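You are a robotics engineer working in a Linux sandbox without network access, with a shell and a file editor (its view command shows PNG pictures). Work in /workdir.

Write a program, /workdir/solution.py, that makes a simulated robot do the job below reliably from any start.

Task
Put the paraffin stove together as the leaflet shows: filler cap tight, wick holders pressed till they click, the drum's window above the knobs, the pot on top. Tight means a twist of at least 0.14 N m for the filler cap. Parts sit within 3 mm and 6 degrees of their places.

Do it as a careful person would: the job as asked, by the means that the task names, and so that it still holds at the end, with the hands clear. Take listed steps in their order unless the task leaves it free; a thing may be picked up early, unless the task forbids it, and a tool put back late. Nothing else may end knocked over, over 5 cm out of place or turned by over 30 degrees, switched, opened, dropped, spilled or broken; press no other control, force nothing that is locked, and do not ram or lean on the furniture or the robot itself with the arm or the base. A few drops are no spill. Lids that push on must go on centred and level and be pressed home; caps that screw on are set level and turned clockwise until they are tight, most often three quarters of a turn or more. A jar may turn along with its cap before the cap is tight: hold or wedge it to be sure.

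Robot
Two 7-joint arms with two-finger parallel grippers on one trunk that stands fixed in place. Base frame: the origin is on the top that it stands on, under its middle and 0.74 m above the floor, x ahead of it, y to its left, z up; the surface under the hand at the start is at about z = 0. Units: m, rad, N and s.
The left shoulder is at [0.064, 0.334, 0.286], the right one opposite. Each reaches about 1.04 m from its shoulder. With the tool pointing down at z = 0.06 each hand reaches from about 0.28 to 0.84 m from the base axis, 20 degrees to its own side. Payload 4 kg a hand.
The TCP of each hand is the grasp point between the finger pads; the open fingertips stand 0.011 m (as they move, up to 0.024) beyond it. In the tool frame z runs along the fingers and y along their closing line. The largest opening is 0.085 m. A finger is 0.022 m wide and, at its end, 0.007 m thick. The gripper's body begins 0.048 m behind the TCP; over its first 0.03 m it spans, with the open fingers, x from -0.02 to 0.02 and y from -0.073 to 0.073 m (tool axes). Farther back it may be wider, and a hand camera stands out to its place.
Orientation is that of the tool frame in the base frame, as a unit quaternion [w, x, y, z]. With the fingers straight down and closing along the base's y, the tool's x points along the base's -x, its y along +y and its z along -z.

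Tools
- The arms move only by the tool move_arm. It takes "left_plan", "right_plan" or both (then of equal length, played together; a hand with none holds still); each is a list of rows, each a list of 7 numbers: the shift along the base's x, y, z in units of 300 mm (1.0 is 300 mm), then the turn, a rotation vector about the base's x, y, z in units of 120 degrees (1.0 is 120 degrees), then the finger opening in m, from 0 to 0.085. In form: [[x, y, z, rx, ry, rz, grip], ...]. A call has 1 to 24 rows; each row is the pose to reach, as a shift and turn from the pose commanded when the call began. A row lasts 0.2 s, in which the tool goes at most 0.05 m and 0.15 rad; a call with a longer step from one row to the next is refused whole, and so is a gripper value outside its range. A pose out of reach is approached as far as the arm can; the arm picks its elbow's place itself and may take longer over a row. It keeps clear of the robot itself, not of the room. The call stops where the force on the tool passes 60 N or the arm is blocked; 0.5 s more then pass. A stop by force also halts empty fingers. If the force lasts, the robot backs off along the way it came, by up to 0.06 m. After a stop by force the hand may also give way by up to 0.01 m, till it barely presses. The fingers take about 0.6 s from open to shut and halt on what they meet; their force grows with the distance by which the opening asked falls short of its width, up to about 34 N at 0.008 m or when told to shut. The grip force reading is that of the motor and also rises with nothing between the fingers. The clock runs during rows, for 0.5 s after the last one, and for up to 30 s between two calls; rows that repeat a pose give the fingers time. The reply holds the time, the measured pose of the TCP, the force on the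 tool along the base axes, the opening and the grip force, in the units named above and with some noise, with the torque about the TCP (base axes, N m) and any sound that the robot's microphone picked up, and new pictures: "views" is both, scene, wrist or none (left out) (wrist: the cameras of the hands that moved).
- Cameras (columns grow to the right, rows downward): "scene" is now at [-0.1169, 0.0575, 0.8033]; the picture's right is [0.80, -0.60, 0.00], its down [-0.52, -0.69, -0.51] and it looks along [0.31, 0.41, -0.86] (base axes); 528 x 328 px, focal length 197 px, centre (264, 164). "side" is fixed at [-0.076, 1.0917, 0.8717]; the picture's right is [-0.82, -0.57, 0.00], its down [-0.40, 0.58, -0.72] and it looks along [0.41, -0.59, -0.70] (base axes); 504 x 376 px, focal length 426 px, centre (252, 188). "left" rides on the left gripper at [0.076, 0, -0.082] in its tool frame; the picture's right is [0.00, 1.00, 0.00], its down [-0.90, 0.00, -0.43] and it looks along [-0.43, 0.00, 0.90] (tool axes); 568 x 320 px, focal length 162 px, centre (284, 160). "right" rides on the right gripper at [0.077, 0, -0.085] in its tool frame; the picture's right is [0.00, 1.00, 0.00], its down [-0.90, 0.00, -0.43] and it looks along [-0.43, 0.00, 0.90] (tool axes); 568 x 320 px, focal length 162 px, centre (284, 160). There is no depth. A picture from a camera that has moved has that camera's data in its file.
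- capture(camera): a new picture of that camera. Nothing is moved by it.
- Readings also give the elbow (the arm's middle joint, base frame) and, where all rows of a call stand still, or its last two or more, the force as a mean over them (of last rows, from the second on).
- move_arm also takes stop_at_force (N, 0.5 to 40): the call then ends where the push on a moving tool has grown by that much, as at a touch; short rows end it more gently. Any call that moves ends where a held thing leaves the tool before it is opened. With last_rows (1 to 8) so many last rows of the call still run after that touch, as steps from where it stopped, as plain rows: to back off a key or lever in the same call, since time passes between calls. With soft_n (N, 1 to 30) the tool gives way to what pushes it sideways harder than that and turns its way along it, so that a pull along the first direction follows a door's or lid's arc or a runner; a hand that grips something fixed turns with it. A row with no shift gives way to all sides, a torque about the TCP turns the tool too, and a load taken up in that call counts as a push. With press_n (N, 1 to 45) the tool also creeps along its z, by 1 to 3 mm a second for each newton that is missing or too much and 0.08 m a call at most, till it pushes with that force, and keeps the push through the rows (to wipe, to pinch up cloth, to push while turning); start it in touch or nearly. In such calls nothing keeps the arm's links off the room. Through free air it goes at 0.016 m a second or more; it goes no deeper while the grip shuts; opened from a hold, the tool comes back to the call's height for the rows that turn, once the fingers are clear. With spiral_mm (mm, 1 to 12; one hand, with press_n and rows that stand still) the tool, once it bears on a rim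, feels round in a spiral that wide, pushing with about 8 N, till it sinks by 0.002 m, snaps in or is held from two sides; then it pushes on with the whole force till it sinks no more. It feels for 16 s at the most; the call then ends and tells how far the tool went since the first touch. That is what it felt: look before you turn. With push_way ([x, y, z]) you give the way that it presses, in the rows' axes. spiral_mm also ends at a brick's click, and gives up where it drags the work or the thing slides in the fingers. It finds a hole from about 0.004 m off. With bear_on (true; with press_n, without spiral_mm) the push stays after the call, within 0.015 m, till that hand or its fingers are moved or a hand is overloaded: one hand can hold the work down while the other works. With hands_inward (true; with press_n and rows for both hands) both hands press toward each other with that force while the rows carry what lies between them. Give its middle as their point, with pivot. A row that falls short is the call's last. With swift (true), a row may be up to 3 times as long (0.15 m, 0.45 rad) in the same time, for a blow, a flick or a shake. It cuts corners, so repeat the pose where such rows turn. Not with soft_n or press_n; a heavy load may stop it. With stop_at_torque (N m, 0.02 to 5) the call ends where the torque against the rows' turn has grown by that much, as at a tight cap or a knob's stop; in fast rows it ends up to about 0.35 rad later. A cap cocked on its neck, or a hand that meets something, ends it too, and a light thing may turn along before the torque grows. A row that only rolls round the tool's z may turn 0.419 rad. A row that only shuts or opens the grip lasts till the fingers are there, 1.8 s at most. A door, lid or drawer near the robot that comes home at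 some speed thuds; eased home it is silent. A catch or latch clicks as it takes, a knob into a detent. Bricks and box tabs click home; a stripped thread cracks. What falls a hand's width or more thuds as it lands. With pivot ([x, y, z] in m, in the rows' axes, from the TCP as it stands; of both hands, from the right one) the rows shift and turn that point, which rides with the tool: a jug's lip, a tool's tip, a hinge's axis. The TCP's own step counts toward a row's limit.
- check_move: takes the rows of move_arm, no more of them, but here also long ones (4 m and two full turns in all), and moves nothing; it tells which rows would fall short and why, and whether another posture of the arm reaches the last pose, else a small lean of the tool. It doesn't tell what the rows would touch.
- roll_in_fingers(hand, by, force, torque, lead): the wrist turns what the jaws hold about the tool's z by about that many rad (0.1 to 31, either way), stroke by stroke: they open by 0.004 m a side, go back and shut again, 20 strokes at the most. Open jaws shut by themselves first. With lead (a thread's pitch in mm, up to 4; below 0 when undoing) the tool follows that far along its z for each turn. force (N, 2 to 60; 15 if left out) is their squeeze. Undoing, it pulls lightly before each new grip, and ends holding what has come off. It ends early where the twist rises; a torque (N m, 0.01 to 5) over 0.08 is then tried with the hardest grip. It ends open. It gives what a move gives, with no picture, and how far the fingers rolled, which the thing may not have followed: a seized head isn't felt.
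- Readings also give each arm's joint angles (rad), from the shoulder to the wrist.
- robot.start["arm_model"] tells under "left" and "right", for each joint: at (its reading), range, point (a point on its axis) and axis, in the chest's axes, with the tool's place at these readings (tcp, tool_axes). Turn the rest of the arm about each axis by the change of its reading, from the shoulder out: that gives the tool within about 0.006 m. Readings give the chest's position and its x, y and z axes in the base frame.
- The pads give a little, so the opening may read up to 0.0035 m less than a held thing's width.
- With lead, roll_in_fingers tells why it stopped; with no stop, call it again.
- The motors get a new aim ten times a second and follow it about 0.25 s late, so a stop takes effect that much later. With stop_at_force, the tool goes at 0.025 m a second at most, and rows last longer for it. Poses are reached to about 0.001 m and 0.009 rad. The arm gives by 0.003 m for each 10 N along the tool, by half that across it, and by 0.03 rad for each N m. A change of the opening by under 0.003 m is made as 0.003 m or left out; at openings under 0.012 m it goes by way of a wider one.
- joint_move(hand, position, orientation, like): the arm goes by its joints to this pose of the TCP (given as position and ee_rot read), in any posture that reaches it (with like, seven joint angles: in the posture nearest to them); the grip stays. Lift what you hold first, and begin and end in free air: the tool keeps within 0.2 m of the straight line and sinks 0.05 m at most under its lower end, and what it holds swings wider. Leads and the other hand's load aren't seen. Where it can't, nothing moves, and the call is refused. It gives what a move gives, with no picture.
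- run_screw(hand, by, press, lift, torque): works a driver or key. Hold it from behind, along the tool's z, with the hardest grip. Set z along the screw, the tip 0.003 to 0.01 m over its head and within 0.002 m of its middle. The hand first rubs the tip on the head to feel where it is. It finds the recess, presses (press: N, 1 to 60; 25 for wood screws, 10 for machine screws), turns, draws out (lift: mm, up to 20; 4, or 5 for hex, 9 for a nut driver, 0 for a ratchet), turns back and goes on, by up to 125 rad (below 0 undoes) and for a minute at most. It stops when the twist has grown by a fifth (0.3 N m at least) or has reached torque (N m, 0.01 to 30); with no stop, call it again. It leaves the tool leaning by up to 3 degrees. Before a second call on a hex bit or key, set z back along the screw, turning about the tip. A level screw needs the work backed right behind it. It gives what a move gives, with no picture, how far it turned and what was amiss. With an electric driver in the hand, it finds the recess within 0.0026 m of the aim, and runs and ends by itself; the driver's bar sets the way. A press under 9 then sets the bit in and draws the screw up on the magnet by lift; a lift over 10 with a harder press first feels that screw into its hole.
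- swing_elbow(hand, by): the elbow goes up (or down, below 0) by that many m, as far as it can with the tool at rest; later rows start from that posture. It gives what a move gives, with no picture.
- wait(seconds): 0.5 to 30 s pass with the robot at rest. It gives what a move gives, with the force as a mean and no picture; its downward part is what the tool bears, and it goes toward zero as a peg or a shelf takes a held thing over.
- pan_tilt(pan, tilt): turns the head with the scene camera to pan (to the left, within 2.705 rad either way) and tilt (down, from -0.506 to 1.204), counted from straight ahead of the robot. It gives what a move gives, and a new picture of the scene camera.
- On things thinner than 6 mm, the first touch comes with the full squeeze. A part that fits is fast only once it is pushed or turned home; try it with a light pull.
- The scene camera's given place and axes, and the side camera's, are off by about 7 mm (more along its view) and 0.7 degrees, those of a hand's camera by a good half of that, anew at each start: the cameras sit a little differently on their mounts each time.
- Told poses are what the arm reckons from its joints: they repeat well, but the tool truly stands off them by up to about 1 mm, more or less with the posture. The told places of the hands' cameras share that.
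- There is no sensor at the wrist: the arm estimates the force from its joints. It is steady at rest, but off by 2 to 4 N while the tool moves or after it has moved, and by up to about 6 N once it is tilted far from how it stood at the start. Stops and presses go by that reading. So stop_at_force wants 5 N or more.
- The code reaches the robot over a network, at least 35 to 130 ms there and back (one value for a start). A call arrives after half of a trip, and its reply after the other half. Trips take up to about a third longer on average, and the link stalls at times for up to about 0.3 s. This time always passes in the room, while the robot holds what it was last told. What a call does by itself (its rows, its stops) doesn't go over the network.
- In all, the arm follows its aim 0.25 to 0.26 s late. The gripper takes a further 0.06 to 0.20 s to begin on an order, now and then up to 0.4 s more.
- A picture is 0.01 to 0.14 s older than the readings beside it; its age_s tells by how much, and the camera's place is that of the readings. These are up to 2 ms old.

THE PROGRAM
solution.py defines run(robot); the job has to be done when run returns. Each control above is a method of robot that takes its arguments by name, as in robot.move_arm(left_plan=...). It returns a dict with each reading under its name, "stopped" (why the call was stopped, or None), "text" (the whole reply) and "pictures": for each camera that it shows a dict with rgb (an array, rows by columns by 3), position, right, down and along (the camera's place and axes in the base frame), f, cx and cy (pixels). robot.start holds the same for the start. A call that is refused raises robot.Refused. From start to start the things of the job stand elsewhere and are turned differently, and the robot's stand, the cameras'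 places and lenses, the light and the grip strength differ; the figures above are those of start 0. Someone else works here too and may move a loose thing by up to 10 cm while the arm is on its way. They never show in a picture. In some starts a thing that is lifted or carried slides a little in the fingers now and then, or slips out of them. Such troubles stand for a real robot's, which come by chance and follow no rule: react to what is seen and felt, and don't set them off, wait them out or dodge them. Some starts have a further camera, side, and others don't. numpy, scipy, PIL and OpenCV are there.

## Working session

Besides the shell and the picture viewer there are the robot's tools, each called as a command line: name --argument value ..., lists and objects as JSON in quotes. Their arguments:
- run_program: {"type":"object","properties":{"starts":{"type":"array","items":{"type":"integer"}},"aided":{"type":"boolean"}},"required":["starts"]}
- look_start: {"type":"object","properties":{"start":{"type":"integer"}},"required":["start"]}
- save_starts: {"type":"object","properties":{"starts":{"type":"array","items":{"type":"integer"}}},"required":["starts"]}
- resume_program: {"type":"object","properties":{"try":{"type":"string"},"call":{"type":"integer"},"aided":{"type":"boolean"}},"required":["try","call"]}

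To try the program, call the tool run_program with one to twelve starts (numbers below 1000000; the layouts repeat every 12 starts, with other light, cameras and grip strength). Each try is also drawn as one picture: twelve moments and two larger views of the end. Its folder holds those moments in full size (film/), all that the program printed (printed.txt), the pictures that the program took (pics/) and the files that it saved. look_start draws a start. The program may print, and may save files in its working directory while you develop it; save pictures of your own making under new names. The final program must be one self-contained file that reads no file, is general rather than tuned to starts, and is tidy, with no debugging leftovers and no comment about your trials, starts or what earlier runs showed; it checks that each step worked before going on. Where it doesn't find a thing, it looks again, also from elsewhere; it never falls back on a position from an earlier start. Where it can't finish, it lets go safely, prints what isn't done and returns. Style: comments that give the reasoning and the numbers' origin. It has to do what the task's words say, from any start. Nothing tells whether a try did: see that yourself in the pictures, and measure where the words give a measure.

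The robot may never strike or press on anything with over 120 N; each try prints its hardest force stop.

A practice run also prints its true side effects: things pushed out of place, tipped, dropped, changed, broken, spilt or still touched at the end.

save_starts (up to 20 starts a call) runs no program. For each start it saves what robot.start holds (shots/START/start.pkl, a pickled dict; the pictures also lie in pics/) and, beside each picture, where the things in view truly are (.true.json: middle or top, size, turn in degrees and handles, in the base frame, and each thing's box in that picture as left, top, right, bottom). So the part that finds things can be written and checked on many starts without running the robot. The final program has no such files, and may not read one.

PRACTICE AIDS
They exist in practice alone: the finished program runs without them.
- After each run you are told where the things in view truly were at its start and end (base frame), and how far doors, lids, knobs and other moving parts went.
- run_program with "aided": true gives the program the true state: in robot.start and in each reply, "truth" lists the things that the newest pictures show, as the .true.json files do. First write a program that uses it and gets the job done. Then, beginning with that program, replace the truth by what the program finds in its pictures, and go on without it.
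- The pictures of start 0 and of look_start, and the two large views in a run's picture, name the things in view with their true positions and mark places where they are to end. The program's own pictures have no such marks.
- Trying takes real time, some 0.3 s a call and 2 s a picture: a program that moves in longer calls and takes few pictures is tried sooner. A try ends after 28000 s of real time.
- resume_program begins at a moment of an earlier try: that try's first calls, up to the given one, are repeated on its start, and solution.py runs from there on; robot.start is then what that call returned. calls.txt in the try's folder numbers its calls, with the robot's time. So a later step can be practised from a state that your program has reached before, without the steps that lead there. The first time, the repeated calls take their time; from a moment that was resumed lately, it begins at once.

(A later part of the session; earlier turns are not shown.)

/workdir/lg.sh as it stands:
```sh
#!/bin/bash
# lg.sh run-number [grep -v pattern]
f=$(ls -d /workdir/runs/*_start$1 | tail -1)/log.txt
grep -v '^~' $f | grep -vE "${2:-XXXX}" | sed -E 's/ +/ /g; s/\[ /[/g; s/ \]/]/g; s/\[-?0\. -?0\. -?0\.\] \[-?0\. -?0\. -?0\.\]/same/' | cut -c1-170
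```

run_program --starts '[79,83,63,15,11,77,82,86]' --aided true

```text
start 79: the program ran to its end; ended at 688 s after 369 calls; force stops 0; side effects: none; picture: runs/036_start79/film.png
truly, at the start (base frame, m): stove tank middle [0.242, 0.008, 0.039], turned -63.0 degrees; flame cap middle [0.269, -0.23, 0.034], turned -94.0 degrees; flame cap middle [0.264, -0.3, 0.034], turned -94.0 degrees; flame cap middle [0.259, -0.369, 0.034], turned -94.0 degrees; stove drum middle [0.351, 0.409, 0.061], turned -36.0 degrees; pot grate middle [0.221, 0.295, 0.017], turned -86.0 degrees; stone dizi pot middle [0.361, -0.349, 0.06], turned -94.0 degrees; wick holder middle [0.194, -0.225, 0.024], turned -94.0 degrees; wick holder middle [0.189, -0.294, 0.024], turned -94.0 degrees; wick holder middle [0.184, -0.364, 0.024], turned -94.0 degrees; filler cap middle [0.215, -0.424, 0.017], turned -94.0 degrees; stove leaflet middle [0.624, -0.072, 0.133], turned -90.0 degrees; right stove tray middle [0.317, -0.327, 0.007], turned -94.0 degrees; yellow t-shirt middle [0.151, -0.609, 0.033], its own corners (two of the hem, then the upper outer ends) [[0.087, -0.604, 0.001], [0.125, -0.614, 0.001], [0.176, -0.702, 0.001], [0.101, -0.53, 0.001]], the middle of its top edge [0.248, -0.625, 0.002], 22% lying open
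truly, at the end (base frame, m): stove tank middle [0.243, 0.008, 0.039], turned -63.0 degrees; flame cap middle [0.267, 0.057, 0.083], turned -77.0 degrees; flame cap middle [0.203, 0.061, 0.083], turned -101.0 degrees; flame cap middle [0.233, 0.004, 0.083], turned -96.0 degrees; stove drum middle [0.235, 0.041, 0.105], turned -63.0 degrees; pot grate middle [0.235, 0.042, 0.162], turned -123.0 degrees; stone dizi pot middle [0.235, 0.041, 0.227], turned -32.0 degrees; wick holder middle [0.267, 0.058, 0.068], turned -97.0 degrees; wick holder middle [0.203, 0.061, 0.068], turned -96.0 degrees; wick holder middle [0.232, 0.004, 0.068], turned 143.0 degrees; filler cap middle [0.292, -0.071, 0.073], turned 173.0 degrees; yellow t-shirt middle [0.151, -0.609, 0.033], its own corners (two of the hem, then the upper outer ends) [[0.087, -0.604, 0.001], [0.125, -0.614, 0.001], [0.176, -0.702, 0.001], [0.101, -0.53, 0.001]], the middle of its top edge [0.248, -0.625, 0.002], 22% lying open
Trying again: the left hand did not get where it was sent (it fell short).
The stove is together.

start 83: the program ran to its end; ended at 718 s after 382 calls; force stops 0; side effects: none; picture: runs/036_start83/film.png
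truly, at the start (base frame, m): stove tank middle [0.261, 0.121, 0.039], turned -82.0 degrees; flame cap middle [0.264, -0.136, 0.034], turned -96.0 degrees; flame cap middle [0.257, -0.205, 0.034], turned -96.0 degrees; flame cap middle [0.25, -0.274, 0.034], turned -96.0 degrees; stove drum middle [0.412, 0.484, 0.061], turned -46.0 degrees; pot grate middle [0.265, 0.395, 0.017], turned -96.0 degrees; stone dizi pot middle [0.352, -0.256, 0.06], turned -96.0 degrees; wick holder middle [0.189, -0.128, 0.024], turned -96.0 degrees; wick holder middle [0.182, -0.198, 0.024], turned -96.0 degrees; wick holder middle [0.175, -0.267, 0.024], turned -96.0 degrees; filler cap middle [0.205, -0.328, 0.017], turned -96.0 degrees; right stove tray middle [0.309, -0.233, 0.007], turned -96.0 degrees; stove leaflet middle [0.614, 0.05, 0.133], turned -90.0 degrees; yellow t-shirt middle [0.151, -0.509, 0.033], its own corners (two of the hem, then the upper outer ends) [[0.087, -0.504, 0.001], [0.125, -0.514, 0.001], [0.176, -0.602, 0.001], [0.101, -0.43, 0.001]], the middle of its top edge [0.248, -0.525, 0.002], 22% lying open
truly, at the end (base frame, m): stove tank middle [0.261, 0.121, 0.039], turned -82.0 degrees; flame cap middle [0.25, 0.121, 0.083], turned -77.0 degrees; flame cap middle [0.241, 0.183, 0.083], turned -71.0 degrees; flame cap middle [0.299, 0.16, 0.083], turned -58.0 degrees; stove drum middle [0.264, 0.155, 0.105], turned -84.0 degrees; pot grate middle [0.264, 0.155, 0.162], turned -142.0 degrees; stone dizi pot middle [0.263, 0.156, 0.227], turned -77.0 degrees; wick holder middle [0.3, 0.16, 0.068], turned -55.0 degrees; wick holder middle [0.241, 0.184, 0.068], turned 7.0 degrees; wick holder middle [0.25, 0.12, 0.068], turned 178.0 degrees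; filler cap middle [0.281, 0.03, 0.073], turned 103.0 degrees; yellow t-shirt middle [0.151, -0.509, 0.033], its own corners (two of the hem, then the upper outer ends) [[0.087, -0.504, 0.001], [0.125, -0.514, 0.001], [0.176, -0.602, 0.001], [0.101, -0.43, 0.001]], the middle of its top edge [0.248, -0.525, 0.002], 22% lying open; folded red t-shirt middle [0.101, -0.89, 0.01], turned -91.0 degrees
Trying again: the wick holder slipped out of the fingers.
The stove is together.

start 63: the program ran to its end; ended at 588 s after 317 calls; force stops 0; side effects: none; picture: runs/036_start63/film.png
truly, at the start (base frame, m): stove tank middle [0.351, 0.467, 0.039], turned -80.0 degrees; flame cap middle [0.318, 0.224, 0.034], turned -94.0 degrees; flame cap middle [0.314, 0.154, 0.034], turned -94.0 degrees; flame cap middle [0.309, 0.085, 0.034], turned -94.0 degrees; stove drum middle [0.427, 0.841, 0.061], turned -45.0 degrees; pot grate middle [0.28, 0.751, 0.017], turned -95.0 degrees; stone dizi pot middle [0.411, 0.106, 0.06], turned -94.0 degrees; wick holder middle [0.243, 0.229, 0.024], turned -94.0 degrees; wick holder middle [0.239, 0.159, 0.024], turned -94.0 degrees; wick holder middle [0.234, 0.089, 0.024], turned -94.0 degrees; filler cap middle [0.266, 0.03, 0.017], turned -94.0 degrees; right stove tray middle [0.367, 0.128, 0.007], turned -94.0 degrees; stove leaflet middle [0.679, 0.406, 0.133], turned -92.0 degrees; left stove tray middle [0.374, 0.794, 0.007], turned -95.0 degrees; yellow t-shirt middle [0.201, -0.159, 0.033], its own corners (two of the hem, then the upper outer ends) [[0.137, -0.154, 0.001], [0.175, -0.164, 0.001], [0.226, -0.252, 0.001], [0.151, -0.08, 0.001]], the middle of its top edge [0.298, -0.175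, 0.002], 22% lying open
truly, at the end (base frame, m): stove tank middle [0.351, 0.467, 0.039], turned -80.0 degrees; flame cap middle [0.34, 0.466, 0.083], turned -43.0 degrees; flame cap middle [0.329, 0.529, 0.083], turned -25.0 degrees; flame cap middle [0.389, 0.508, 0.083], turned -23.0 degrees; stove drum middle [0.353, 0.501, 0.105], turned -80.0 degrees; pot grate middle [0.353, 0.501, 0.162], turned -139.0 degrees; stone dizi pot middle [0.352, 0.501, 0.227], turned -32.0 degrees; wick holder middle [0.34, 0.466, 0.068], turned 178.0 degrees; wick holder middle [0.389, 0.508, 0.068], turned -43.0 degrees; wick holder middle [0.328, 0.529, 0.068], turned 7.0 degrees; filler cap middle [0.375, 0.377, 0.073], turned 157.0 degrees; left stove tray middle [0.374, 0.794, 0.007], turned -95.0 degrees; folded red t-shirt middle [0.151, -0.54, 0.01], turned -91.0 degrees
The stove is together.

start 15: the program ran to its end; ended at 597 s after 325 calls; force stops 0; side effects: none; picture: runs/036_start15/film.png
truly, at the start (base frame, m): stove tank middle [0.351, 0.467, 0.039], turned -80.0 degrees; flame cap middle [0.318, 0.224, 0.034], turned -94.0 degrees; flame cap middle [0.314, 0.154, 0.034], turned -94.0 degrees; flame cap middle [0.309, 0.085, 0.034], turned -94.0 degrees; stove drum middle [0.427, 0.841, 0.061], turned -45.0 degrees; pot grate middle [0.28, 0.751, 0.017], turned -95.0 degrees; stone dizi pot middle [0.411, 0.106, 0.06], turned -94.0 degrees; wick holder middle [0.243, 0.229, 0.024], turned -94.0 degrees; wick holder middle [0.239, 0.159, 0.024], turned -94.0 degrees; wick holder middle [0.234, 0.089, 0.024], turned -94.0 degrees; filler cap middle [0.266, 0.03, 0.017], turned -94.0 degrees; stove leaflet middle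 [0.679, 0.406, 0.133], turned -92.0 degrees; right stove tray middle [0.367, 0.128, 0.007], turned -94.0 degrees; left stove tray middle [0.374, 0.794, 0.007], turned -95.0 degrees; yellow t-shirt middle [0.201, -0.159, 0.033], its own corners (two of the hem, then the upper outer ends) [[0.137, -0.154, 0.001], [0.175, -0.164, 0.001], [0.226, -0.252, 0.001], [0.151, -0.08, 0.001]], the middle of its top edge [0.298, -0.175, 0.002], 22% lying open
truly, at the end (base frame, m): stove tank middle [0.351, 0.467, 0.039], turned -80.0 degrees; flame cap middle [0.329, 0.529, 0.083], turned -33.0 degrees; flame cap middle [0.341, 0.467, 0.083], turned -33.0 degrees; flame cap middle [0.389, 0.508, 0.083], turned -23.0 degrees; stove drum middle [0.353, 0.501, 0.105], turned -80.0 degrees; pot grate middle [0.354, 0.501, 0.162], turned -140.0 degrees; stone dizi pot middle [0.354, 0.501, 0.227], turned -34.0 degrees; wick holder middle [0.34, 0.466, 0.068], turned -175.0 degrees; wick holder middle [0.389, 0.508, 0.068], turned -84.0 degrees; wick holder middle [0.329, 0.529, 0.068], turned 12.0 degrees; filler cap middle [0.375, 0.377, 0.073], turned 156.0 degrees; left stove tray middle [0.374, 0.794, 0.007], turned -95.0 degrees; folded red t-shirt middle [0.151, -0.54, 0.01], turned -91.0 degrees
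The stove is together.

start 11: the program ran to its end; ended at 621 s after 349 calls; force stops 0; side effects: none; picture: runs/036_start11/film.png
truly, at the start (base frame, m): stove tank middle [0.261, 0.121, 0.039], turned -82.0 degrees; flame cap middle [0.264, -0.136, 0.034], turned -96.0 degrees; flame cap middle [0.257, -0.205, 0.034], turned -96.0 degrees; flame cap middle [0.25, -0.274, 0.034], turned -96.0 degrees; stove drum middle [0.412, 0.484, 0.061], turned -46.0 degrees; pot grate middle [0.265, 0.395, 0.017], turned -96.0 degrees; stone dizi pot middle [0.352, -0.256, 0.06], turned -96.0 degrees; wick holder middle [0.189, -0.128, 0.024], turned -96.0 degrees; wick holder middle [0.182, -0.198, 0.024], turned -96.0 degrees; wick holder middle [0.175, -0.267, 0.024], turned -96.0 degrees; filler cap middle [0.205, -0.328, 0.017], turned -96.0 degrees; stove leaflet middle [0.614, 0.05, 0.133], turned -90.0 degrees; right stove tray middle [0.309, -0.233, 0.007], turned -96.0 degrees
truly, at the end (base frame, m): stove tank middle [0.26, 0.121, 0.039], turned -83.0 degrees; flame cap middle [0.249, 0.121, 0.083], turned -80.0 degrees; flame cap middle [0.24, 0.184, 0.083], turned -70.0 degrees; flame cap middle [0.299, 0.16, 0.083], turned -59.0 degrees; stove drum middle [0.263, 0.154, 0.105], turned -86.0 degrees; pot grate middle [0.263, 0.155, 0.162], turned -143.0 degrees; stone dizi pot middle [0.261, 0.155, 0.227], turned -69.0 degrees; wick holder middle [0.3, 0.16, 0.068], turned -51.0 degrees; wick holder middle [0.241, 0.185, 0.068], turned 19.0 degrees; wick holder middle [0.249, 0.121, 0.068], turned -179.0 degrees; filler cap middle [0.279, 0.03, 0.073], turned 101.0 degrees; yellow t-shirt middle [0.151, -0.509, 0.033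], its own corners (two of the hem, then the upper outer ends) [[0.087, -0.504, 0.001], [0.125, -0.514, 0.001], [0.176, -0.602, 0.001], [0.101, -0.43, 0.001]], the middle of its top edge [0.248, -0.525, 0.002], 22% lying open; folded red t-shirt middle [0.101, -0.89, 0.01], turned -91.0 degrees
The stove is together.

start 77: the program ran to its end; ended at 601 s after 342 calls; force stops 0; side effects: none; picture: runs/036_start77/film.png
truly, at the start (base frame, m): stove tank middle [0.31, 0.429, 0.039], turned -92.0 degrees; flame cap middle [0.302, 0.175, 0.034], turned -93.0 degrees; flame cap middle [0.297, 0.105, 0.034], turned -93.0 degrees; flame cap middle [0.293, 0.035, 0.034], turned -93.0 degrees; stove drum middle [0.409, 0.788, 0.061], turned -36.0 degrees; pot grate middle [0.278, 0.676, 0.017], turned -86.0 degrees; stone dizi pot middle [0.395, 0.057, 0.06], turned -93.0 degrees; wick holder middle [0.227, 0.179, 0.024], turned -93.0 degrees; wick holder middle [0.223, 0.109, 0.024], turned -93.0 degrees; wick holder middle [0.218, 0.04, 0.024], turned -93.0 degrees; filler cap middle [0.25, -0.02, 0.017], turned -93.0 degrees; right stove tray middle [0.351, 0.079, 0.007], turned -93.0 degrees; stove leaflet middle [0.659, 0.352, 0.133], turned -88.0 degrees; left stove tray middle [0.364, 0.733, 0.007], turned -86.0 degrees; yellow t-shirt middle [0.201, -0.209, 0.033], its own corners (two of the hem, then the upper outer ends) [[0.137, -0.204, 0.001], [0.175, -0.214, 0.001], [0.226, -0.302, 0.001], [0.151, -0.13, 0.001]], the middle of its top edge [0.298, -0.225, 0.002], 22% lying open
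truly, at the end (base frame, m): stove tank middle [0.31, 0.429, 0.039], turned -92.0 degrees; flame cap middle [0.355, 0.46, 0.083], turned -36.0 degrees; flame cap middle [0.301, 0.494, 0.083], turned -16.0 degrees; flame cap middle [0.298, 0.43, 0.083], turned -16.0 degrees; stove drum middle [0.32, 0.462, 0.105], turned -92.0 degrees; pot grate middle [0.321, 0.462, 0.162], turned -92.0 degrees; stone dizi pot middle [0.319, 0.462, 0.227], turned -28.0 degrees; wick holder middle [0.355, 0.46, 0.068], turned -56.0 degrees; wick holder middle [0.299, 0.43, 0.068], turned -14.0 degrees; wick holder middle [0.301, 0.494, 0.068], turned 20.0 degrees; filler cap middle [0.314, 0.336, 0.073], turned 144.0 degrees; left stove tray middle [0.364, 0.733, 0.007], turned -86.0 degrees; folded red t-shirt middle [0.151, -0.59, 0.01], turned -91.0 degrees
Trying again: the drum slipped out of the fingers.
The stove is together.

start 82: the program ran to its end; ended at 596 s after 327 calls; force stops 0; side effects: none; picture: runs/036_start82/film.png
truly, at the start (base frame, m): stove tank middle [0.241, 0.466, 0.039], turned -94.0 degrees; flame cap middle [0.254, 0.218, 0.034], turned -89.0 degrees; flame cap middle [0.255, 0.149, 0.034], turned -89.0 degrees; flame cap middle [0.256, 0.079, 0.034], turned -89.0 degrees; stove drum middle [0.357, 0.849, 0.061], turned -47.0 degrees; pot grate middle [0.208, 0.762, 0.017], turned -97.0 degrees; stone dizi pot middle [0.356, 0.108, 0.06], turned -89.0 degrees; wick holder middle [0.179, 0.217, 0.024], turned -89.0 degrees; wick holder middle [0.18, 0.148, 0.024], turned -89.0 degrees; wick holder middle [0.181, 0.078, 0.024], turned -89.0 degrees; filler cap middle [0.217, 0.021, 0.017], turned -89.0 degrees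; right stove tray middle [0.31, 0.126, 0.007], turned -89.0 degrees; left stove tray middle [0.304, 0.802, 0.007], turned -97.0 degrees; stove leaflet middle [0.632, 0.4, 0.133], turned -92.0 degrees; yellow t-shirt middle [0.151, -0.159, 0.033], its own corners (two of the hem, then the upper outer ends) [[0.087, -0.154, 0.001], [0.125, -0.164, 0.001], [0.176, -0.252, 0.001], [0.101, -0.08, 0.001]], the middle of its top edge [0.248, -0.175, 0.002], 22% lying open
truly, at the end (base frame, m): stove tank middle [0.241, 0.466, 0.039], turned -94.0 degrees; flame cap middle [0.23, 0.467, 0.083], turned -26.0 degrees; flame cap middle [0.234, 0.531, 0.083], turned -4.0 degrees; flame cap middle [0.287, 0.496, 0.083], turned -4.0 degrees; stove drum middle [0.252, 0.499, 0.105], turned -95.0 degrees; pot grate middle [0.253, 0.499, 0.162], turned -155.0 degrees; stone dizi pot middle [0.252, 0.498, 0.227], turned -18.0 degrees; wick holder middle [0.23, 0.467, 0.068], turned -15.0 degrees; wick holder middle [0.235, 0.531, 0.068], turned 67.0 degrees; wick holder middle [0.288, 0.495, 0.068], turned 29.0 degrees; filler cap middle [0.241, 0.372, 0.073], turned 166.0 degrees; left stove tray middle [0.304, 0.802, 0.007], turned -97.0 degrees; folded red t-shirt middle [0.101, -0.54, 0.01], turned -91.0 degrees
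The stove is together.

start 86: the program ran to its end; ended at 628 s after 353 calls; force stops 0; side effects: none; picture: runs/036_start86/film.png
truly, at the start (base frame, m): stove tank middle [0.266, 0.004, 0.039], turned -106.0 degrees; flame cap middle [0.273, -0.226, 0.034], turned -92.0 degrees; flame cap middle [0.27, -0.295, 0.034], turned -92.0 degrees; flame cap middle [0.268, -0.365, 0.034], turned -92.0 degrees; stove drum middle [0.378, 0.405, 0.061], turned -44.0 degrees; pot grate middle [0.232, 0.313, 0.017], turned -94.0 degrees; stone dizi pot middle [0.369, -0.341, 0.06], turned -92.0 degrees; wick holder middle [0.198, -0.223, 0.024], turned -92.0 degrees; wick holder middle [0.195, -0.293, 0.024], turned -92.0 degrees; wick holder middle [0.193, -0.362, 0.024], turned -92.0 degrees; filler cap middle [0.226, -0.421, 0.017], turned -92.0 degrees; stove leaflet middle [0.629, -0.036, 0.133], turned -90.0 degrees; right stove tray middle [0.325, -0.321, 0.007], turned -92.0 degrees
truly, at the end (base frame, m): stove tank middle [0.266, 0.003, 0.039], turned -106.0 degrees; flame cap middle [0.273, 0.069, 0.083], turned -78.0 degrees; flame cap middle [0.317, 0.022, 0.083], turned -69.0 degrees; flame cap middle [0.255, 0.008, 0.083], turned -138.0 degrees; stove drum middle [0.283, 0.033, 0.105], turned -106.0 degrees; pot grate middle [0.282, 0.033, 0.162], turned -106.0 degrees; stone dizi pot middle [0.282, 0.032, 0.227], turned -28.0 degrees; wick holder middle [0.318, 0.023, 0.068], turned -138.0 degrees; wick holder middle [0.274, 0.069, 0.068], turned -111.0 degrees; wick holder middle [0.256, 0.007, 0.068], turned 90.0 degrees; filler cap middle [0.247, -0.088, 0.073], turned -179.0 degrees; yellow t-shirt middle [0.151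, -0.609, 0.033], its own corners (two of the hem, then the upper outer ends) [[0.087, -0.604, 0.001], [0.125, -0.614, 0.001], [0.176, -0.702, 0.001], [0.101, -0.53, 0.001]], the middle of its top edge [0.248, -0.625, 0.002], 22% lying open
The stove is together.
```

```bash
cd /workdir; echo "--- 11"; ./lg.sh 11 | grep -E "window|inspect|TROUBLE|drum" | tail -20; echo "--- 83"; ./lg.sh 83 | grep -E "window|inspect|TROUBLE|drum" | tail -20;  echo "--- 79"; ./lg.sh 79 | grep -B6 -A6 "TROUBLE" | tail -30
```

```text
--- 11
 505.9 c275 window True 0.39 -46.7 T[-0.3 -0.1 -0.] yaw -0.7
 509.2 c277 track drum [0.413 0.486 0.006] moved [1. 2.2] 0.73 T[0.6 2. -0.] yaw -1.1
 509.2 c277 window True 0.54 -47.2 T[0.7 2.1 -0.] yaw -1.2
 521.5 c283 track drum [0.411 0.485 0.006] moved [-2. -1.3] 0.68 T[-1.3 0.8 -0.] yaw -1.2
 546.4 c301 down drum left 1.7 off [0.5 1.]
 555.5 c306 window True 0.55 -88.0 T[0. 0.2 0.] yaw -1.0
--- 83
 353.6 c182 TROUBLE the wick holder slipped out of the fingers T[-1.4 -5.2 -6.]
 596.6 c308 window True 0.39 -45.3 T[-0.5 0.4 0.] yaw 0.7
 601.9 c311 window True 0.54 -45.8 T[-0.6 0.3 0.] yaw 0.2
 645.9 c336 window True 0.56 -84.4 T[-0.9 0.2 -0.] yaw -0.4
 645.9 c337 inspect drum [-0.5 -0.5] turn 2.3 0.92 T[-0.8 0.2 -0.] yaw -0.4
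--- 79
 95.2 c45 hold [0.33, 0.63, 0.95] [-0.3 -0.2 3.] [0. -0.6 -0.] T[-1.5 -0.6 -0.6] tilt 1 L[2.3 -0.1 20.9]
 227.5 c112 turn 62 902 True (-0.03, [-0.18], -0.09) -0.15 yaw 176.0 z 0.062 T[0.2 0.4 0.] yaw 0.1
 238.2 c122 turn 20 922 False (-0.1, [0.21, 0.24, 0.21, 0.38, 0.27], -0.1) 0.48 yaw 173.0 z 0.062 T[1.1 0.4 0.] yaw 0.2
 317.9 c162 mount [0.0736 0.0007 -0.0781] 0.86
 317.9 c162 route left 5.7 (0.15, 0, 0.01, 0.1, 17)
 322.9 c163 move l [0.189 -0.292 0.145] err [0.7 0. 41.3] F [1.0, 1.3, -0.3] gap 0.0552 q [1.5 0.8 0.2 1.2 -0.1 1. -0.3] dq 0.21 
 322.9 c164 TROUBLE the left hand did not get where it was sent (it fell short) T[0.3 0. 0.]
 322.9 c164 route left 12.2 (0, 0, 0.0, 0.0, 11)
 329.0 c168 route left 7.1 (0, 0, 0.007, 0.1, 14)
 337.2 c172 route left 4.2 (0.32, 0.05, 0.022, 0.3, 40)
 347.5 c175 examine wick holder True [0.189 -0.294 0.024] 0 0.72 T[-0.1 0.1 0.]
 471.8 c243 track flame cap [0.327 -0.274 0.006] moved [62.9 25.9] 0.54 T[-0.8 1.2 -0.9]
 521.7 c274 hold [0.51, 0.6, 0.87] [-1.4 0.3 5.8] [-0.5 -0.4 -0.1] T[-0.6 0.1 -1.] tilt 1 L[-3.2 -0.5 23.6]
```

```bash
cd /workdir && sed -n 430,832p src/a_vision.py
```

```text
        self.rgb = cv2.GaussianBlur(balanced(np.asarray(picture["rgb"], np.float32)), (0, 0), 0.5)
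        self.f, self.centre = picture["f"], np.array([picture["cx"], picture["cy"]]) - 0.5
        self.hand, self.base = hand, told_pose(picture) if hand is None else hand.pose
        self.open = np.zeros(self.rgb.shape[:2], np.float32)      # 1 where the room shows
        self.open[4:-4, 4:-4] = 1
        self.masks = {}
        if hand is not None:
            margin = 0.002 if hand.calibrated else 0.012       # how far off the camera's mount may be
            for low, high in finger_boxes(hand.gap):
                corners = grid(*np.array([low - margin, high + margin]).T)
                depth = apply(inv(hand.mount), corners)[:, 2]
                corners[:, 2] += np.maximum(0.008 - depth, 0) / hand.mount[2, 2]      # keeps them ahead of the lens
                outline = cv2.convexHull(self.project(apply(self.base, corners)).astype(np.int32))
                cv2.fillConvexPoly(self.open, outline, 0)

    @property
    def pose(self):
        return self.base if self.hand is None else self.base @ self.hand.mount

    @property
    def eye(self):
        return self.pose[:3, 3]

    def project(self, points):
        seen = apply(inv(self.pose), points)
        pixels = seen[..., :2] / np.maximum(seen[..., 2:], 0.005) * self.f + self.centre
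        return np.where(seen[..., 2:] > 0.005, pixels, -1e4)

    def shows(self, points, things):
        """Which points lie in the picture, behind neither the fingers nor one of the things."""
        seen = sample(self.open, self.project(points)) > 0.99
        for thing in things:
            back = inv(thing.pose)
            seen[seen] = ~thing.shape.hides(apply(back, points[seen]), apply(back, self.eye))
        return seen

    def colour(self, material):
        """1 where the picture has that material's colour."""
        if material not in self.masks:
            r, g, b = cv2.GaussianBlur(self.rgb, (0, 0), 0.6).transpose(2, 0, 1) + 1
            low, high = MATERIALS[material]
            self.masks[material] = cv2.inRange(np.dstack([r / g, b / g, g]), low, high) / np.float32(255) * self.open
        return self.masks[material]


class Edges:
    """The edge points of some things that a view should show, in the base frame, `spacing` pixels apart."""

    def __init__(self, view, group, things, spacing=2.0):
        rows = []
        for thing in group:
            T = thing.pose
            eye = apply(inv(T), view.eye)
            e = thing.shape.edges(eye, spacing * norm(eye - thing.shape.height * UP) / view.f)
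            rows.append(np.hstack([apply(T, e[:, :3]), e[:, 3:6] @ T[:3, :3].T, e[:, 6:9] @ T[:3, :3].T, e[:, 9:]]))
        rows = np.vstack(rows)
        rows = rows[view.shows(rows[:, :3], things)]
        self.view, self.points, self.contrast = view, rows[:, :3], rows[:, 9:]
        self.pixels = view.project(self.points)
        self.along = unit(view.project(self.points + 1e-4 * rows[:, 3:6]) - self.pixels)
        across = self.along[:, ::-1] * [1, -1]
        outward = view.project(self.points + 1e-4 * rows[:, 6:9]) - self.pixels
        self.across = across * np.sign((outward * across).sum(1, keepdims=True) + 1e-12)

    def strength(self, step):
        """A colour step (inside less outside; edge points first) in the sense expected."""
        contrast = self.contrast.reshape((len(step),) + (1,) * (step.ndim - 2) + (3,))
        return np.where(contrast.any(-1), (step * contrast).sum(-1), norm(step, axis=-1))

    def score(self, motions):
        """For each motion of the things, how many points then lie on a fitting edge; 30 grey levels count in full."""
        moved = np.einsum("mij,nj->nmi", motions[:, :3, :3], self.points) + motions[:, :3, 3]
        pixels = self.view.project(moved)
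        across, along = (sample(self.view.rgb, pixels - d[:, None]) - sample(self.view.rgb, pixels + d[:, None])
                         for d in (self.across, self.along))
        fits = np.clip((self.strength(across) - norm(along, axis=-1)) / 30, 0, 1)
        return (fits * sample(self.view.open, pixels)).sum(0)

    def match(self, reach):
        """For each point, how many pixels outward the picture's edge lies, and how strong it is."""
        t = span(reach + 1, 0.5)
        line = self.pixels[:, None] + self.across[:, None] * t[:, None]
        profile = sum(sample(self.view.rgb, line + k * self.along[:, None]) for k in (-1, 0, 1)) / 3
        g, t = self.strength(profile[:, :-2] - profile[:, 2:]), t[2:-2]
        a, b, c = g[:, :-2], g[:, 1:-1], g[:, 2:]
        rank = np.where((b >= a) & (b > c), b * np.exp(-(t / reach) ** 2), 0)
        best = np.arange(len(g)), rank.argmax(1)
        a, b, c = a[best], b[best], c[best]     # a parabola through these puts the peak between the samples
        return t[best[1]] + 0.25 * (a - c) / np.minimum(a - 2 * b + c, -1e-6), np.where(rank[best] > 0, b, 0)


def riders(thing, things):
    """The thing and what rides on it, but for the burners once the drum keeps them in the dark."""
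    group = [t for t in things if t.parent is thing]
    dark = ("wick holder", "flame cap") if any(t.kind == "drum" for t in group) else ()
    return [thing] + [t for t in group if t.kind not in dark]


def search(thing, things, views, moves, frame=None):
    """Applies the small move (shift and turn in a frame, or about its foot) that fits best; returns its score."""
    frame = pose(thing.place) if frame is None else frame
    motions = frame @ np.array([pose(m[:3], m[3:]) for m in moves]) @ inv(frame)
    score = np.zeros(len(moves))
    for view in views:
        edges = Edges(view, riders(thing, things), things, spacing=4.0)
        if len(edges.points):
            score += edges.score(motions)
    thing.pose = motions[score.argmax()] @ thing.pose
    return score.max()


def fit(thing, things, views, slack, hand=None, reaches=(3, 2, 1.5, 1.5)):
    """Moves the thing, with what rides on it, till its edges lie on those in the views.

    slack: how far it is expected to be off, as shift and turn about its foot (0: fixed).
    With a hand, the mount of that hand's camera is fitted too, with its stated error as the slack.
    reaches: how many pixels from the model the edges are sought, round by round.
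    """
    sigma = np.r_[slack, [0.008] * 3 + [0.012] * 3 if hand else [0] * 6]
    free = np.flatnonzero(sigma)
    foot, mount, x = thing.place, hand and hand.mount, np.zeros(12)
    first = pose(-foot) @ thing.pose

    def put(x):
        thing.pose = pose(foot + x[:3], x[3:6]) @ first
        if hand:
            hand.mount = mount @ pose(x[6:9], x[9:])

    for reach in reaches:
        found = [e for e in (Edges(v, riders(thing, things), things) for v in views) if len(e.points)]
        if not found:
            break
        own = [apply(inv(thing.pose), e.points) for e in found]
        offset, strength = np.hstack([e.match(reach) for e in found])

        def shifts(x):
            put(x)
            return np.hstack([((e.view.project(apply(thing.pose, p)) - e.pixels) * e.across).sum(1)
                              for e, p in zip(found, own)])

        J = np.array([shifts(x + 1e-5 * np.eye(12)[i]) / 1e-5 for i in free]).T
        step = np.zeros(len(free))
        for _ in range(6):      # Gauss-Newton with Cauchy weights, so that wrong matches count little
            w = np.clip((strength - 4) / 20, 0, 1) / (1 + ((offset - J @ step) / (0.3 * reach)) ** 2)
            step = np.linalg.solve(J.T * w @ J + np.diag(sigma[free] ** -2.0),
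                                   J.T * w @ offset - x[free] / sigma[free] ** 2)
        x[free] += step
        put(x)


def support(group, things, views):
    """The share of the group's visible edge points that lie on an edge; under 40 points count less.

    On an edge is within a pixel of a step of 7 grey levels, which is more than the grain makes.
    A model in its right place has about 0.6 to 0.9.
    """
    good = total = 0
    for view in views:
        edges = Edges(view, group, things)
        if len(edges.points):
            offset, strength = edges.match(2.5)
            good, total = good + np.sum((np.abs(offset) < 0.9) & (strength > 7)), total + len(offset)
    return good / max(total, 40)


def share(material, points, things, views):
    """The share of the points in sight that have the material's colour (None if none is in sight)."""
    values = []
    for view in views:
        values += list(sample(view.colour(material), view.project(points[view.shows(points, things)])))
    return np.mean(values) if values else None


def ring_votes(thing, things, views, near, reach, cell=0.002):
    """Places within reach of `near` where the upright thing's rings show, the likeliest first.

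    Each picture is laid flat at a ring's height; there, edges vote for the
    middles that they run round.
    """
    axis = span(reach + 0.08, cell)
    plane = (grid(axis, axis, [0.0]) + [near[0], near[1], thing.place[2]]).reshape(len(axis), len(axis), 3)
    rings = {}
    for rider in riders(thing, things):
        for x, y, r, z, _ in rider.shape.rings:
            centre = apply(inv(thing.pose) @ rider.pose, np.array([x, y, z]))
            if norm(centre[:2]) < 0.004 and z > 0:
                rings.setdefault(centre[2], []).append(r)
    votes, seen = 0, 0.3
    for z, radii in rings.items():
        x, y = np.meshgrid(*[span(max(radii) + cell, cell)] * 2, indexing="ij")
        band = sum(np.maximum(1 - np.abs(np.hypot(x, y) - r) / cell, 0) / r for r in radii)
        band, angle = (band / band.sum()).astype(np.float32), 2 * np.arctan2(y, x).astype(np.float32)
        for view in views:
            pixels = view.project(plane + z * UP)
            flat, shown = sample(view.rgb, pixels), sample(view.open, pixels)
            gx, gy = cv2.Sobel(flat, -1, 0, 1), cv2.Sobel(flat, -1, 1, 0)
            xx, yy, xy = ((a * b) @ np.ones(3, np.float32) for a, b in ((gx, gx), (gy, gy), (gx, gy)))
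            weight = shown / (xx + yy + 60 ** 2)       # all clear edges weigh alike, and the grain little
            votes = votes + (cv2.filter2D((xx - yy) * weight, -1, band * np.cos(angle))
                             + cv2.filter2D(2 * xy * weight, -1, band * np.sin(angle)))
            seen = seen + cv2.filter2D(shown, -1, band)
    votes = votes / seen * (norm(plane[..., :2] - near[:2], axis=-1) < reach)
    peaks = (votes == cv2.dilate(votes, np.ones((9, 9)))) & (votes > 0.12)
    return plane[peaks][np.argsort(-votes[peaks])]


def overlaps(thing, things):
    """Whether the thing's middle lies where another thing stands."""
    middle = thing.middle * [1, 1, 0]
    for other in things:
        if other is not thing and other.parent is None:
            solids = other.shape.solids
            feet = apply(other.pose, np.c_[solids[:, :2], solids[:, 4:].mean(1)]) * [1, 1, 0]
            if (norm(feet - middle, axis=1) < solids[:, 3] + 0.008).any():
                return True
    return False


def plausible(thing, things, views, least):
    """Whether the views show the thing where it is thought to be, by its edges and its colour.

    A third of the marked circle is enough, since highlights and shade take the colour from the rest.
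    """
    material, r, z = MARKS.get(thing.kind, (None, 0, 0))
    points = apply(thing.pose, r * radial(np.arange(24) * np.pi / 12) + (z + 0.001) * UP)
    colour = share(material, points, things, views) if material and not thing.fallen else None
    return (colour is None or colour > 0.35) and support(riders(thing, things), things, views) > least


def read_window(drum, things, views):
    """Turns the drum's model to where its window shows as a dark patch on the wall; tells if it does.

    If it doesn't, the window is supposed in the middle of the wall's unseen part.
    """
    angles = rad(np.arange(0, 360, 2))
    outward = radial(angles) @ drum.pose[:3, :3].T
    dark, seen = np.zeros(180), np.zeros(180)
    for view in views:
        # Each spot is compared with the bare wall above it, which has the same light.
        points = [apply(drum.pose, 0.0705 * radial(angles) + z * UP) for z in (0.084, 0.042, 0.049, 0.056)]
        wall, *greens = sample(view.rgb, view.project(np.array(points)))[..., 1] + 1
        for spots, green in zip(points[1:], greens):
            shown = view.shows(spots, things) & view.shows(points[0], things)
            shown &= (unit(view.eye - spots) * outward).sum(1) > 0.1
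            dark, seen = dark + shown * np.clip((0.85 - green / wall) / 0.2, 0, 1), seen + shown
    # The panes span 34 degrees; cream wall has to show beside them.  A perfect match scores 2.
    apart = np.abs(wrap(angles[:, None] - angles))
    template = (apart < rad(15)) / 15 - ((apart > rad(23)) & (apart < rad(35))) / 12
    score = template @ ((2 * dark - seen) / np.maximum(seen, 1))
    found = score.max() > 1.2
    if not found:
        score = np.cos(apart) @ (seen == 0)
    drum.pose = drum.pose @ upright((0, 0, 0), angles[score.argmax()] + np.pi / 2)
    if found:
        search(drum, things, views, grid(*[[0]] * 5, span(rad(10), rad(1))))
        fit(drum, things, views, [0.002, 0.002, 0, 0, 0, 0.05])
    return found


def settle(thing, things, views, turn=0.0, sink=0.0):
    """Fits a standing thing that is up to 0.01 m, and up to `turn`, off its supposed pose."""
    step = 0.9 * min(norm(v.eye - thing.place) for v in views) / views[0].f      # about a pixel
    shifts = grid(*[span(0.01, max(step, 0.001))] * 2, [0], [0], [0], [0])
    search(thing, things, views, shifts)
    if turn and thing.kind in ("tank", "grate"):
        first, options = thing.pose, []
        for yaw in span(turn, rad(20)):     # which edges show, and how they run, changes with the turn
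            thing.pose = first @ upright((0, 0, 0), yaw)
            score = search(thing, things, views, grid(*[[0]] * 5, span(min(turn, rad(10.5)), rad(1.5))))
            options.append((score, thing.pose))
        thing.pose = best_of(options)[1]
        search(thing, things, views, shifts)
    fit(thing, things, views, [0.004, 0.004, sink, 0, 0, 0.03 * thing.turns])


def stand(thing, things, views):
    """Sets a free thing on the tray's floor or on the table, whichever shows round it; tells if one does.

    Tank and drum need no such proof; seen from above, the drum hides the floor round it.
    """
    ring = thing.place * [1, 1, 0] + (thing.shape.radius + 0.01) * radial(np.arange(36) * np.pi / 18)
    tray, table = (share(m, ring, things, views) or 0 for m in ("tray", "table"))
    floor = 0.0 if table > tray or thing.kind == "tank" else TRAY_FLOOR
    thing.pose = upright([*thing.place[:2], floor], yaw_of(thing.pose))
    return tray + table > 0.3 or thing.kind not in MARKS


def find(thing, things, views, near, reach, sink=0.0):
    """Looks for an upright thing within reach of a place.  Leaves its pose as it was if it fails.

    sink: how far its height may be off, as it is with a camera that is not calibrated yet.
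    """
    before = thing.pose
    options = [(0.0, before)]
    thing.pose = upright([*before[:2, 3], 0.0 if thing.kind == "tank" else TRAY_FLOOR], yaw_of(before))
    for place in ring_votes(thing, things, views, near, reach)[:15]:
        thing.pose = upright(place, yaw_of(before))
        if overlaps(thing, things) or not stand(thing, things, views):
            continue
        settle(thing, things, views, PERIOD.get(thing.kind, 0) / 2, sink)
        # Off the plain trays there are patterns, which fit up to half of any model's edges by chance.
        least = 0.5 if thing.kind == "tank" or thing.place[2] > TRAY_FLOOR / 2 else 0.6
        if plausible(thing, things, views, least) and not overlaps(thing, things):
            options.append((support(riders(thing, things), things, views), thing.pose))
            if options[-1][0] > 0.65:       # more than one small part's outline has in common with another's
                break
    thing.pose = best_of(options)[1]
    return len(options) > 1


def find_fallen(part, things, views, spot):
    """Looks within 0.024 m of a spot for a part that leans or lies; tells if it shows, in whatever pose.

    Its axis is tried in all directions, 22.5 degrees apart, each time resting on the floor.  The best
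    few are fitted freely, since it may lie on a tray's rim; each mm by which they then miss the floor
    counts against them.  They have to beat the present pose clearly.
    """
    options, guesses = [(support([part], things, views) + 0.05, part.pose)], []
    part.pose = pose(spot)
    stand(part, things, views)
    floor, shifts = part.place[2], grid(*[span(0.024, 0.002)] * 2, [0], [0], [0], [0])
    for tilt in rad(np.arange(0, 181, 22.5)):
        for yaw in np.linspace(0, 2 * np.pi, max(1, round(16 * np.sin(tilt))), endpoint=False):
            part.pose = upright((0, 0, 0), yaw) @ pose(turn=(0, tilt, 0))
            part.pose = pose([*(spot - part.middle)[:2], floor - part.lowest]) @ part.pose
            search(part, things, views, shifts)
            guesses.append((support([part], things, views), part.pose))
    for _, guess in sorted(guesses, key=lambda guess: -guess[0])[:12]:
        part.pose = guess
        fit(part, things, views, [0.005, 0.005, 0.004, 0.2, 0.2, 0.2], reaches=(4, 3, 2, 1.5, 1.5))
        if not overlaps(part, things):
            options.append((support([part], things, views) - 15 * abs(part.lowest - floor), part.pose))
    score, part.pose = best_of(options)
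    if not part.fallen:
        part.pose = upright([*part.middle[:2], floor])
    return score > 0.5


def follow(thing, things, views):
    """Measures a standing thing anew; tells if it still shows.

    It is sought within 2 mm, then within 0.01 m, then as far as someone may have moved it (0.1 m).
    """
    before, kept = thing.pose, support(riders(thing, things), things, views)
    fit(thing, things, views, [0.0015, 0.0015, 0, 0, 0, 0.01 * thing.turns])
    if support(riders(thing, things), things, views) > max(0.65, kept - 0.1):
        return True
    settle(thing, things, views, rad(4))
    if plausible(thing, things, views, max(0.45, kept + 0.15)):
        return True
    thing.pose = before     # a poor view is no reason to change a good measure
    # In the hand's shadow few edges show; if it is found nowhere else, its colour has to do.
    return (plausible(thing, things, views, 0.33) or find(thing, things, views, thing.place, 0.13)
            or thing.kind in MARKS and plausible(thing, things, views, 0.15))


def follow_held(part, things, view, pads):
    """Measures how a held part sits between the pads (a pose): it mostly stays, may slide down, and seldom turns.

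    Each of these is tried in turn unless the fit is `good` already; the rarer it is, the more support
    it has to gain (`doubt`).  One picture tells distance badly, so a fit that has the part rise is not believed.
    """
    kept = part.pose
    options = [(support([part], things, [view]) + 0.12, kept)]
    slides = grid([0], [0], np.arange(-0.02, -0.001, 0.0005), [0], [0], [0])
    turns = grid(span(0.003, 0.0015), [0], np.arange(0, 0.013, 0.0015), [0], span(0.3, 0.05), [0])
    for moves, frame, sink, doubt, good in ((np.zeros((1, 6)), kept, 0, 0, 1), (slides, kept, 0.002, 0.03, 0.8),
                                            (turns, pads, 0.002, 0.15, 0.65)):
        if best_of(options)[0] < good:
            part.pose = kept
            search(part, things, [view], moves, frame)
            fit(part, things, [view], [0.002, 0.002, sink, 0.06, 0.06, 0.02 * (part.kind in PERIOD)])
            if part.place[2] < kept[2, 3] + 0.001:
                options.append((support([part], things, [view]) - doubt, part.pose))
    part.pose = best_of(options)[1]
    DEV["options"] = options  #DEV


def follow_swing(part, things, view, pads):
    """Measures a held part that has swung, by any angle up to 110 degrees, about the line between the pads."""
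    kept, options = part.pose, []
    moves = grid(span(0.006, 0.002), [0], span(0.006, 0.002), [0], span(rad(4), rad(2)), [0])
    for angle in span(rad(110), rad(10)):
        part.pose = pads @ pose(turn=(0, angle, 0)) @ inv(pads) @ kept
        search(part, things, [view], moves, pads)
        fit(part, things, [view], [0.002, 0.002, 0.002, 0.03, 0.03, 0.03])
        options.append((support([part], things, [view]), part.pose))
    part.pose = best_of(options)[1]


def colour_peaks(material, height, size, views, count, things=()):
    """The middles of the largest patches of a material, of about that size, on a level plane and off the things."""
    x, y = np.arange(-0.3, 1.2, 0.01), np.arange(-1.1, 1.1, 0.01)       # all that the arms reach
    plane = grid(x, y, [height]).reshape(len(x), len(y), 3)
    hits, seen = 0, 0.5
    for view in views:
        pixels = view.project(plane)
        hit = sample(view.colour(material), pixels)
        hit[hit > 0] *= view.shows(plane[hit > 0], things)
        hits, seen = hits + hit, seen + sample(view.open, pixels)
    cover = cv2.GaussianBlur(hits / seen, (0, 0), size / 0.03)
    peaks = (cover == cv2.dilate(cover, np.ones((2 * round(size / 0.02) + 1,) * 2))) & (cover > 0.1)
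    return plane[peaks][np.argsort(-cover[peaks])][:count]
```

```bash
cd /workdir && grep -E "window|inspect|drum|track tank|hold " runs/036_start11/log.txt | sed -E 's/ +/ /g; s/\[ /[/g' | tail -42 | cut -c1-190
```

```text
~ 497.4 c273 inspect flame cap [0.3 -0.4] turn 0.0 0.81 T[1. -0.2 -0.9]
~ 497.4 c273 pic o/060_inspect
~ 505.9 c275 track drum [0.412 0.484 0.006] moved [-0.7 -0.1] 0.69 T[-0.3 -0.1 0. ] yaw 46.0
~ 505.9 c275 pic o/061_drum
~ 505.9 c275 pic o/062_window
 505.9 c275 window True 0.39 -46.7 T[-0.3 -0.1 -0. ] yaw -0.7
 509.2 c277 track drum [0.413 0.486 0.006] moved [1. 2.2] 0.73 T[0.6 2. -0. ] yaw -1.1
~ 509.2 c277 pic o/063_drum
~ 509.2 c277 pic o/064_window
 509.2 c277 window True 0.54 -47.2 T[0.7 2.1 -0. ] yaw -1.2
~ 509.2 c277 plan drum left 0.1 lean 0
 521.5 c283 track drum [0.411 0.485 0.006] moved [-2. -1.3] 0.68 T[-1.3 0.8 -0. ] yaw -1.2
~ 521.5 c283 pic o/065_drum
~ 524.2 c286 track drum [0.411 0.485 0.006] moved [0. 0.] 0.63 T[-1.3 0.8 -0. ] yaw -1.2
~ 524.2 c286 pic o/066_drum
~ 527.4 c288 track drum [0.411 0.485 0.006] moved [0. 0.] 0.46 T[-1.3 0.8 -0. ] yaw -1.2
~ 527.4 c288 pic o/067_drum
 535.7 c293 hold [0.33, 0.83] [-2.1 -2.4 -0. ] [0.2 -0.6 -0. ] T[-0.1 2.3 2. ] yaw 2.2 tilt 1 L[-0.8 67.9 52.5]
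 535.7 c293 track tank [0.262 0.155 0. ] moved [-3.1 0.2] 0.71 T[-1.3 0.9 0. ] yaw -0.7
 542.3 c298 hold [0.94, 0.74] [0. 0. 0.] [-0. -0. -0.] T[0.5 2.7 1.9] yaw 2.3 tilt 1 L[-1.2 68.5 52.4]
~ 542.3 c298 track tank [0.262 0.156 0. ] moved [0.4 0.4] 0.67 T[-0.9 1.3 0. ] yaw -0.8
 546.4 c301 down drum left 1.7 off [0.5 1. ]
 555.5 c306 track tank [0.261 0.154 0. ] moved [-0.8 -1.9] 0.68 T[-4.2 -0.3 0. ] yaw -5.1
~ 555.5 c306 pic o/071_window
 555.5 c306 window True 0.55 -88.0 T[0. 0.2 0. ] yaw -1.0
~ 555.5 c307 track tank [0.261 0.154 0. ] moved [-0.1 0. ] 0.66 T[-4.3 -0.3 0. ] yaw -5.0
~ 555.5 c307 inspect drum [-0.2 0.7] turn 0.0 0.78 T[-0.1 0.2 0. ] yaw -1.0
~ 555.5 c307 pic o/073_inspect
 579.7 c319 hold [0.47, 0.65, 0.76] [0.1 -1.1 2.2] [0.4 -0.5 1.4] T[0.7 1.3 0.5] yaw -0.6 tilt 1 L[0.1 0.5 18.2]
 579.7 c319 track tank [0.263 0.155 0. ] moved [1.8 1.5] 0.57 T[0.1 0.9 0. ] yaw -0.7
~ 583.4 c323 hold [0.94, 0.85] [0. 0. 0.] [-0. -0. 0.] T[0.3 0.6 0.8] yaw -0.6 tilt 1 L[0.1 -0.3 18.5]
~ 583.4 c323 track tank [0.264 0.156 0. ] moved [0.7 0.3] 0.75 T[0.8 1.2 0. ] yaw -0.7
~ 588.3 c327 track tank [0.263 0.155 0. ] moved [-0.5 -0.4] 0.79 T[0.2 0.8 0. ] yaw -0.9
~ 588.3 c327 inspect grate [0.1 -0.7] turn 0.1 0.86 T[0.2 0.5 0. ] yaw -1.0
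~ 588.3 c327 pic o/080_inspect
~ 606.4 c338 hold [0.74, 0.89] [0.1 -0.6 -0. ] [-0.3 -0.2 0. ] T[0.3 0.6 0.3] L[0.8 -0.2 39.4]
~ 606.4 c338 track tank [0.263 0.156 0. ] moved [-0.4 0.2] 0.78 T[-0.1 1. 0. ] yaw -0.7
~ 610.9 c343 hold [1.01] [0. 0. 0.] [0. -0. 0.] T[0.9 0.4 0.2] L[0.2 0.1 39.3]
~ 610.9 c343 track tank [0.263 0.155 0. ] moved [0.2 -0.4] 0.73 T[0.1 0.7 0. ] yaw -0.8
~ 615.3 c347 track tank [0.263 0.156 0. ] moved [-0.5 0.5] 0.73 T[-0.5 1.2 0. ] yaw -0.8
~ 615.3 c347 inspect pot [0.3 -0.8] turn 0.0 0.89 T[0.8 0.4 -0. ]
~ 615.3 c347 pic o/087_inspect
```

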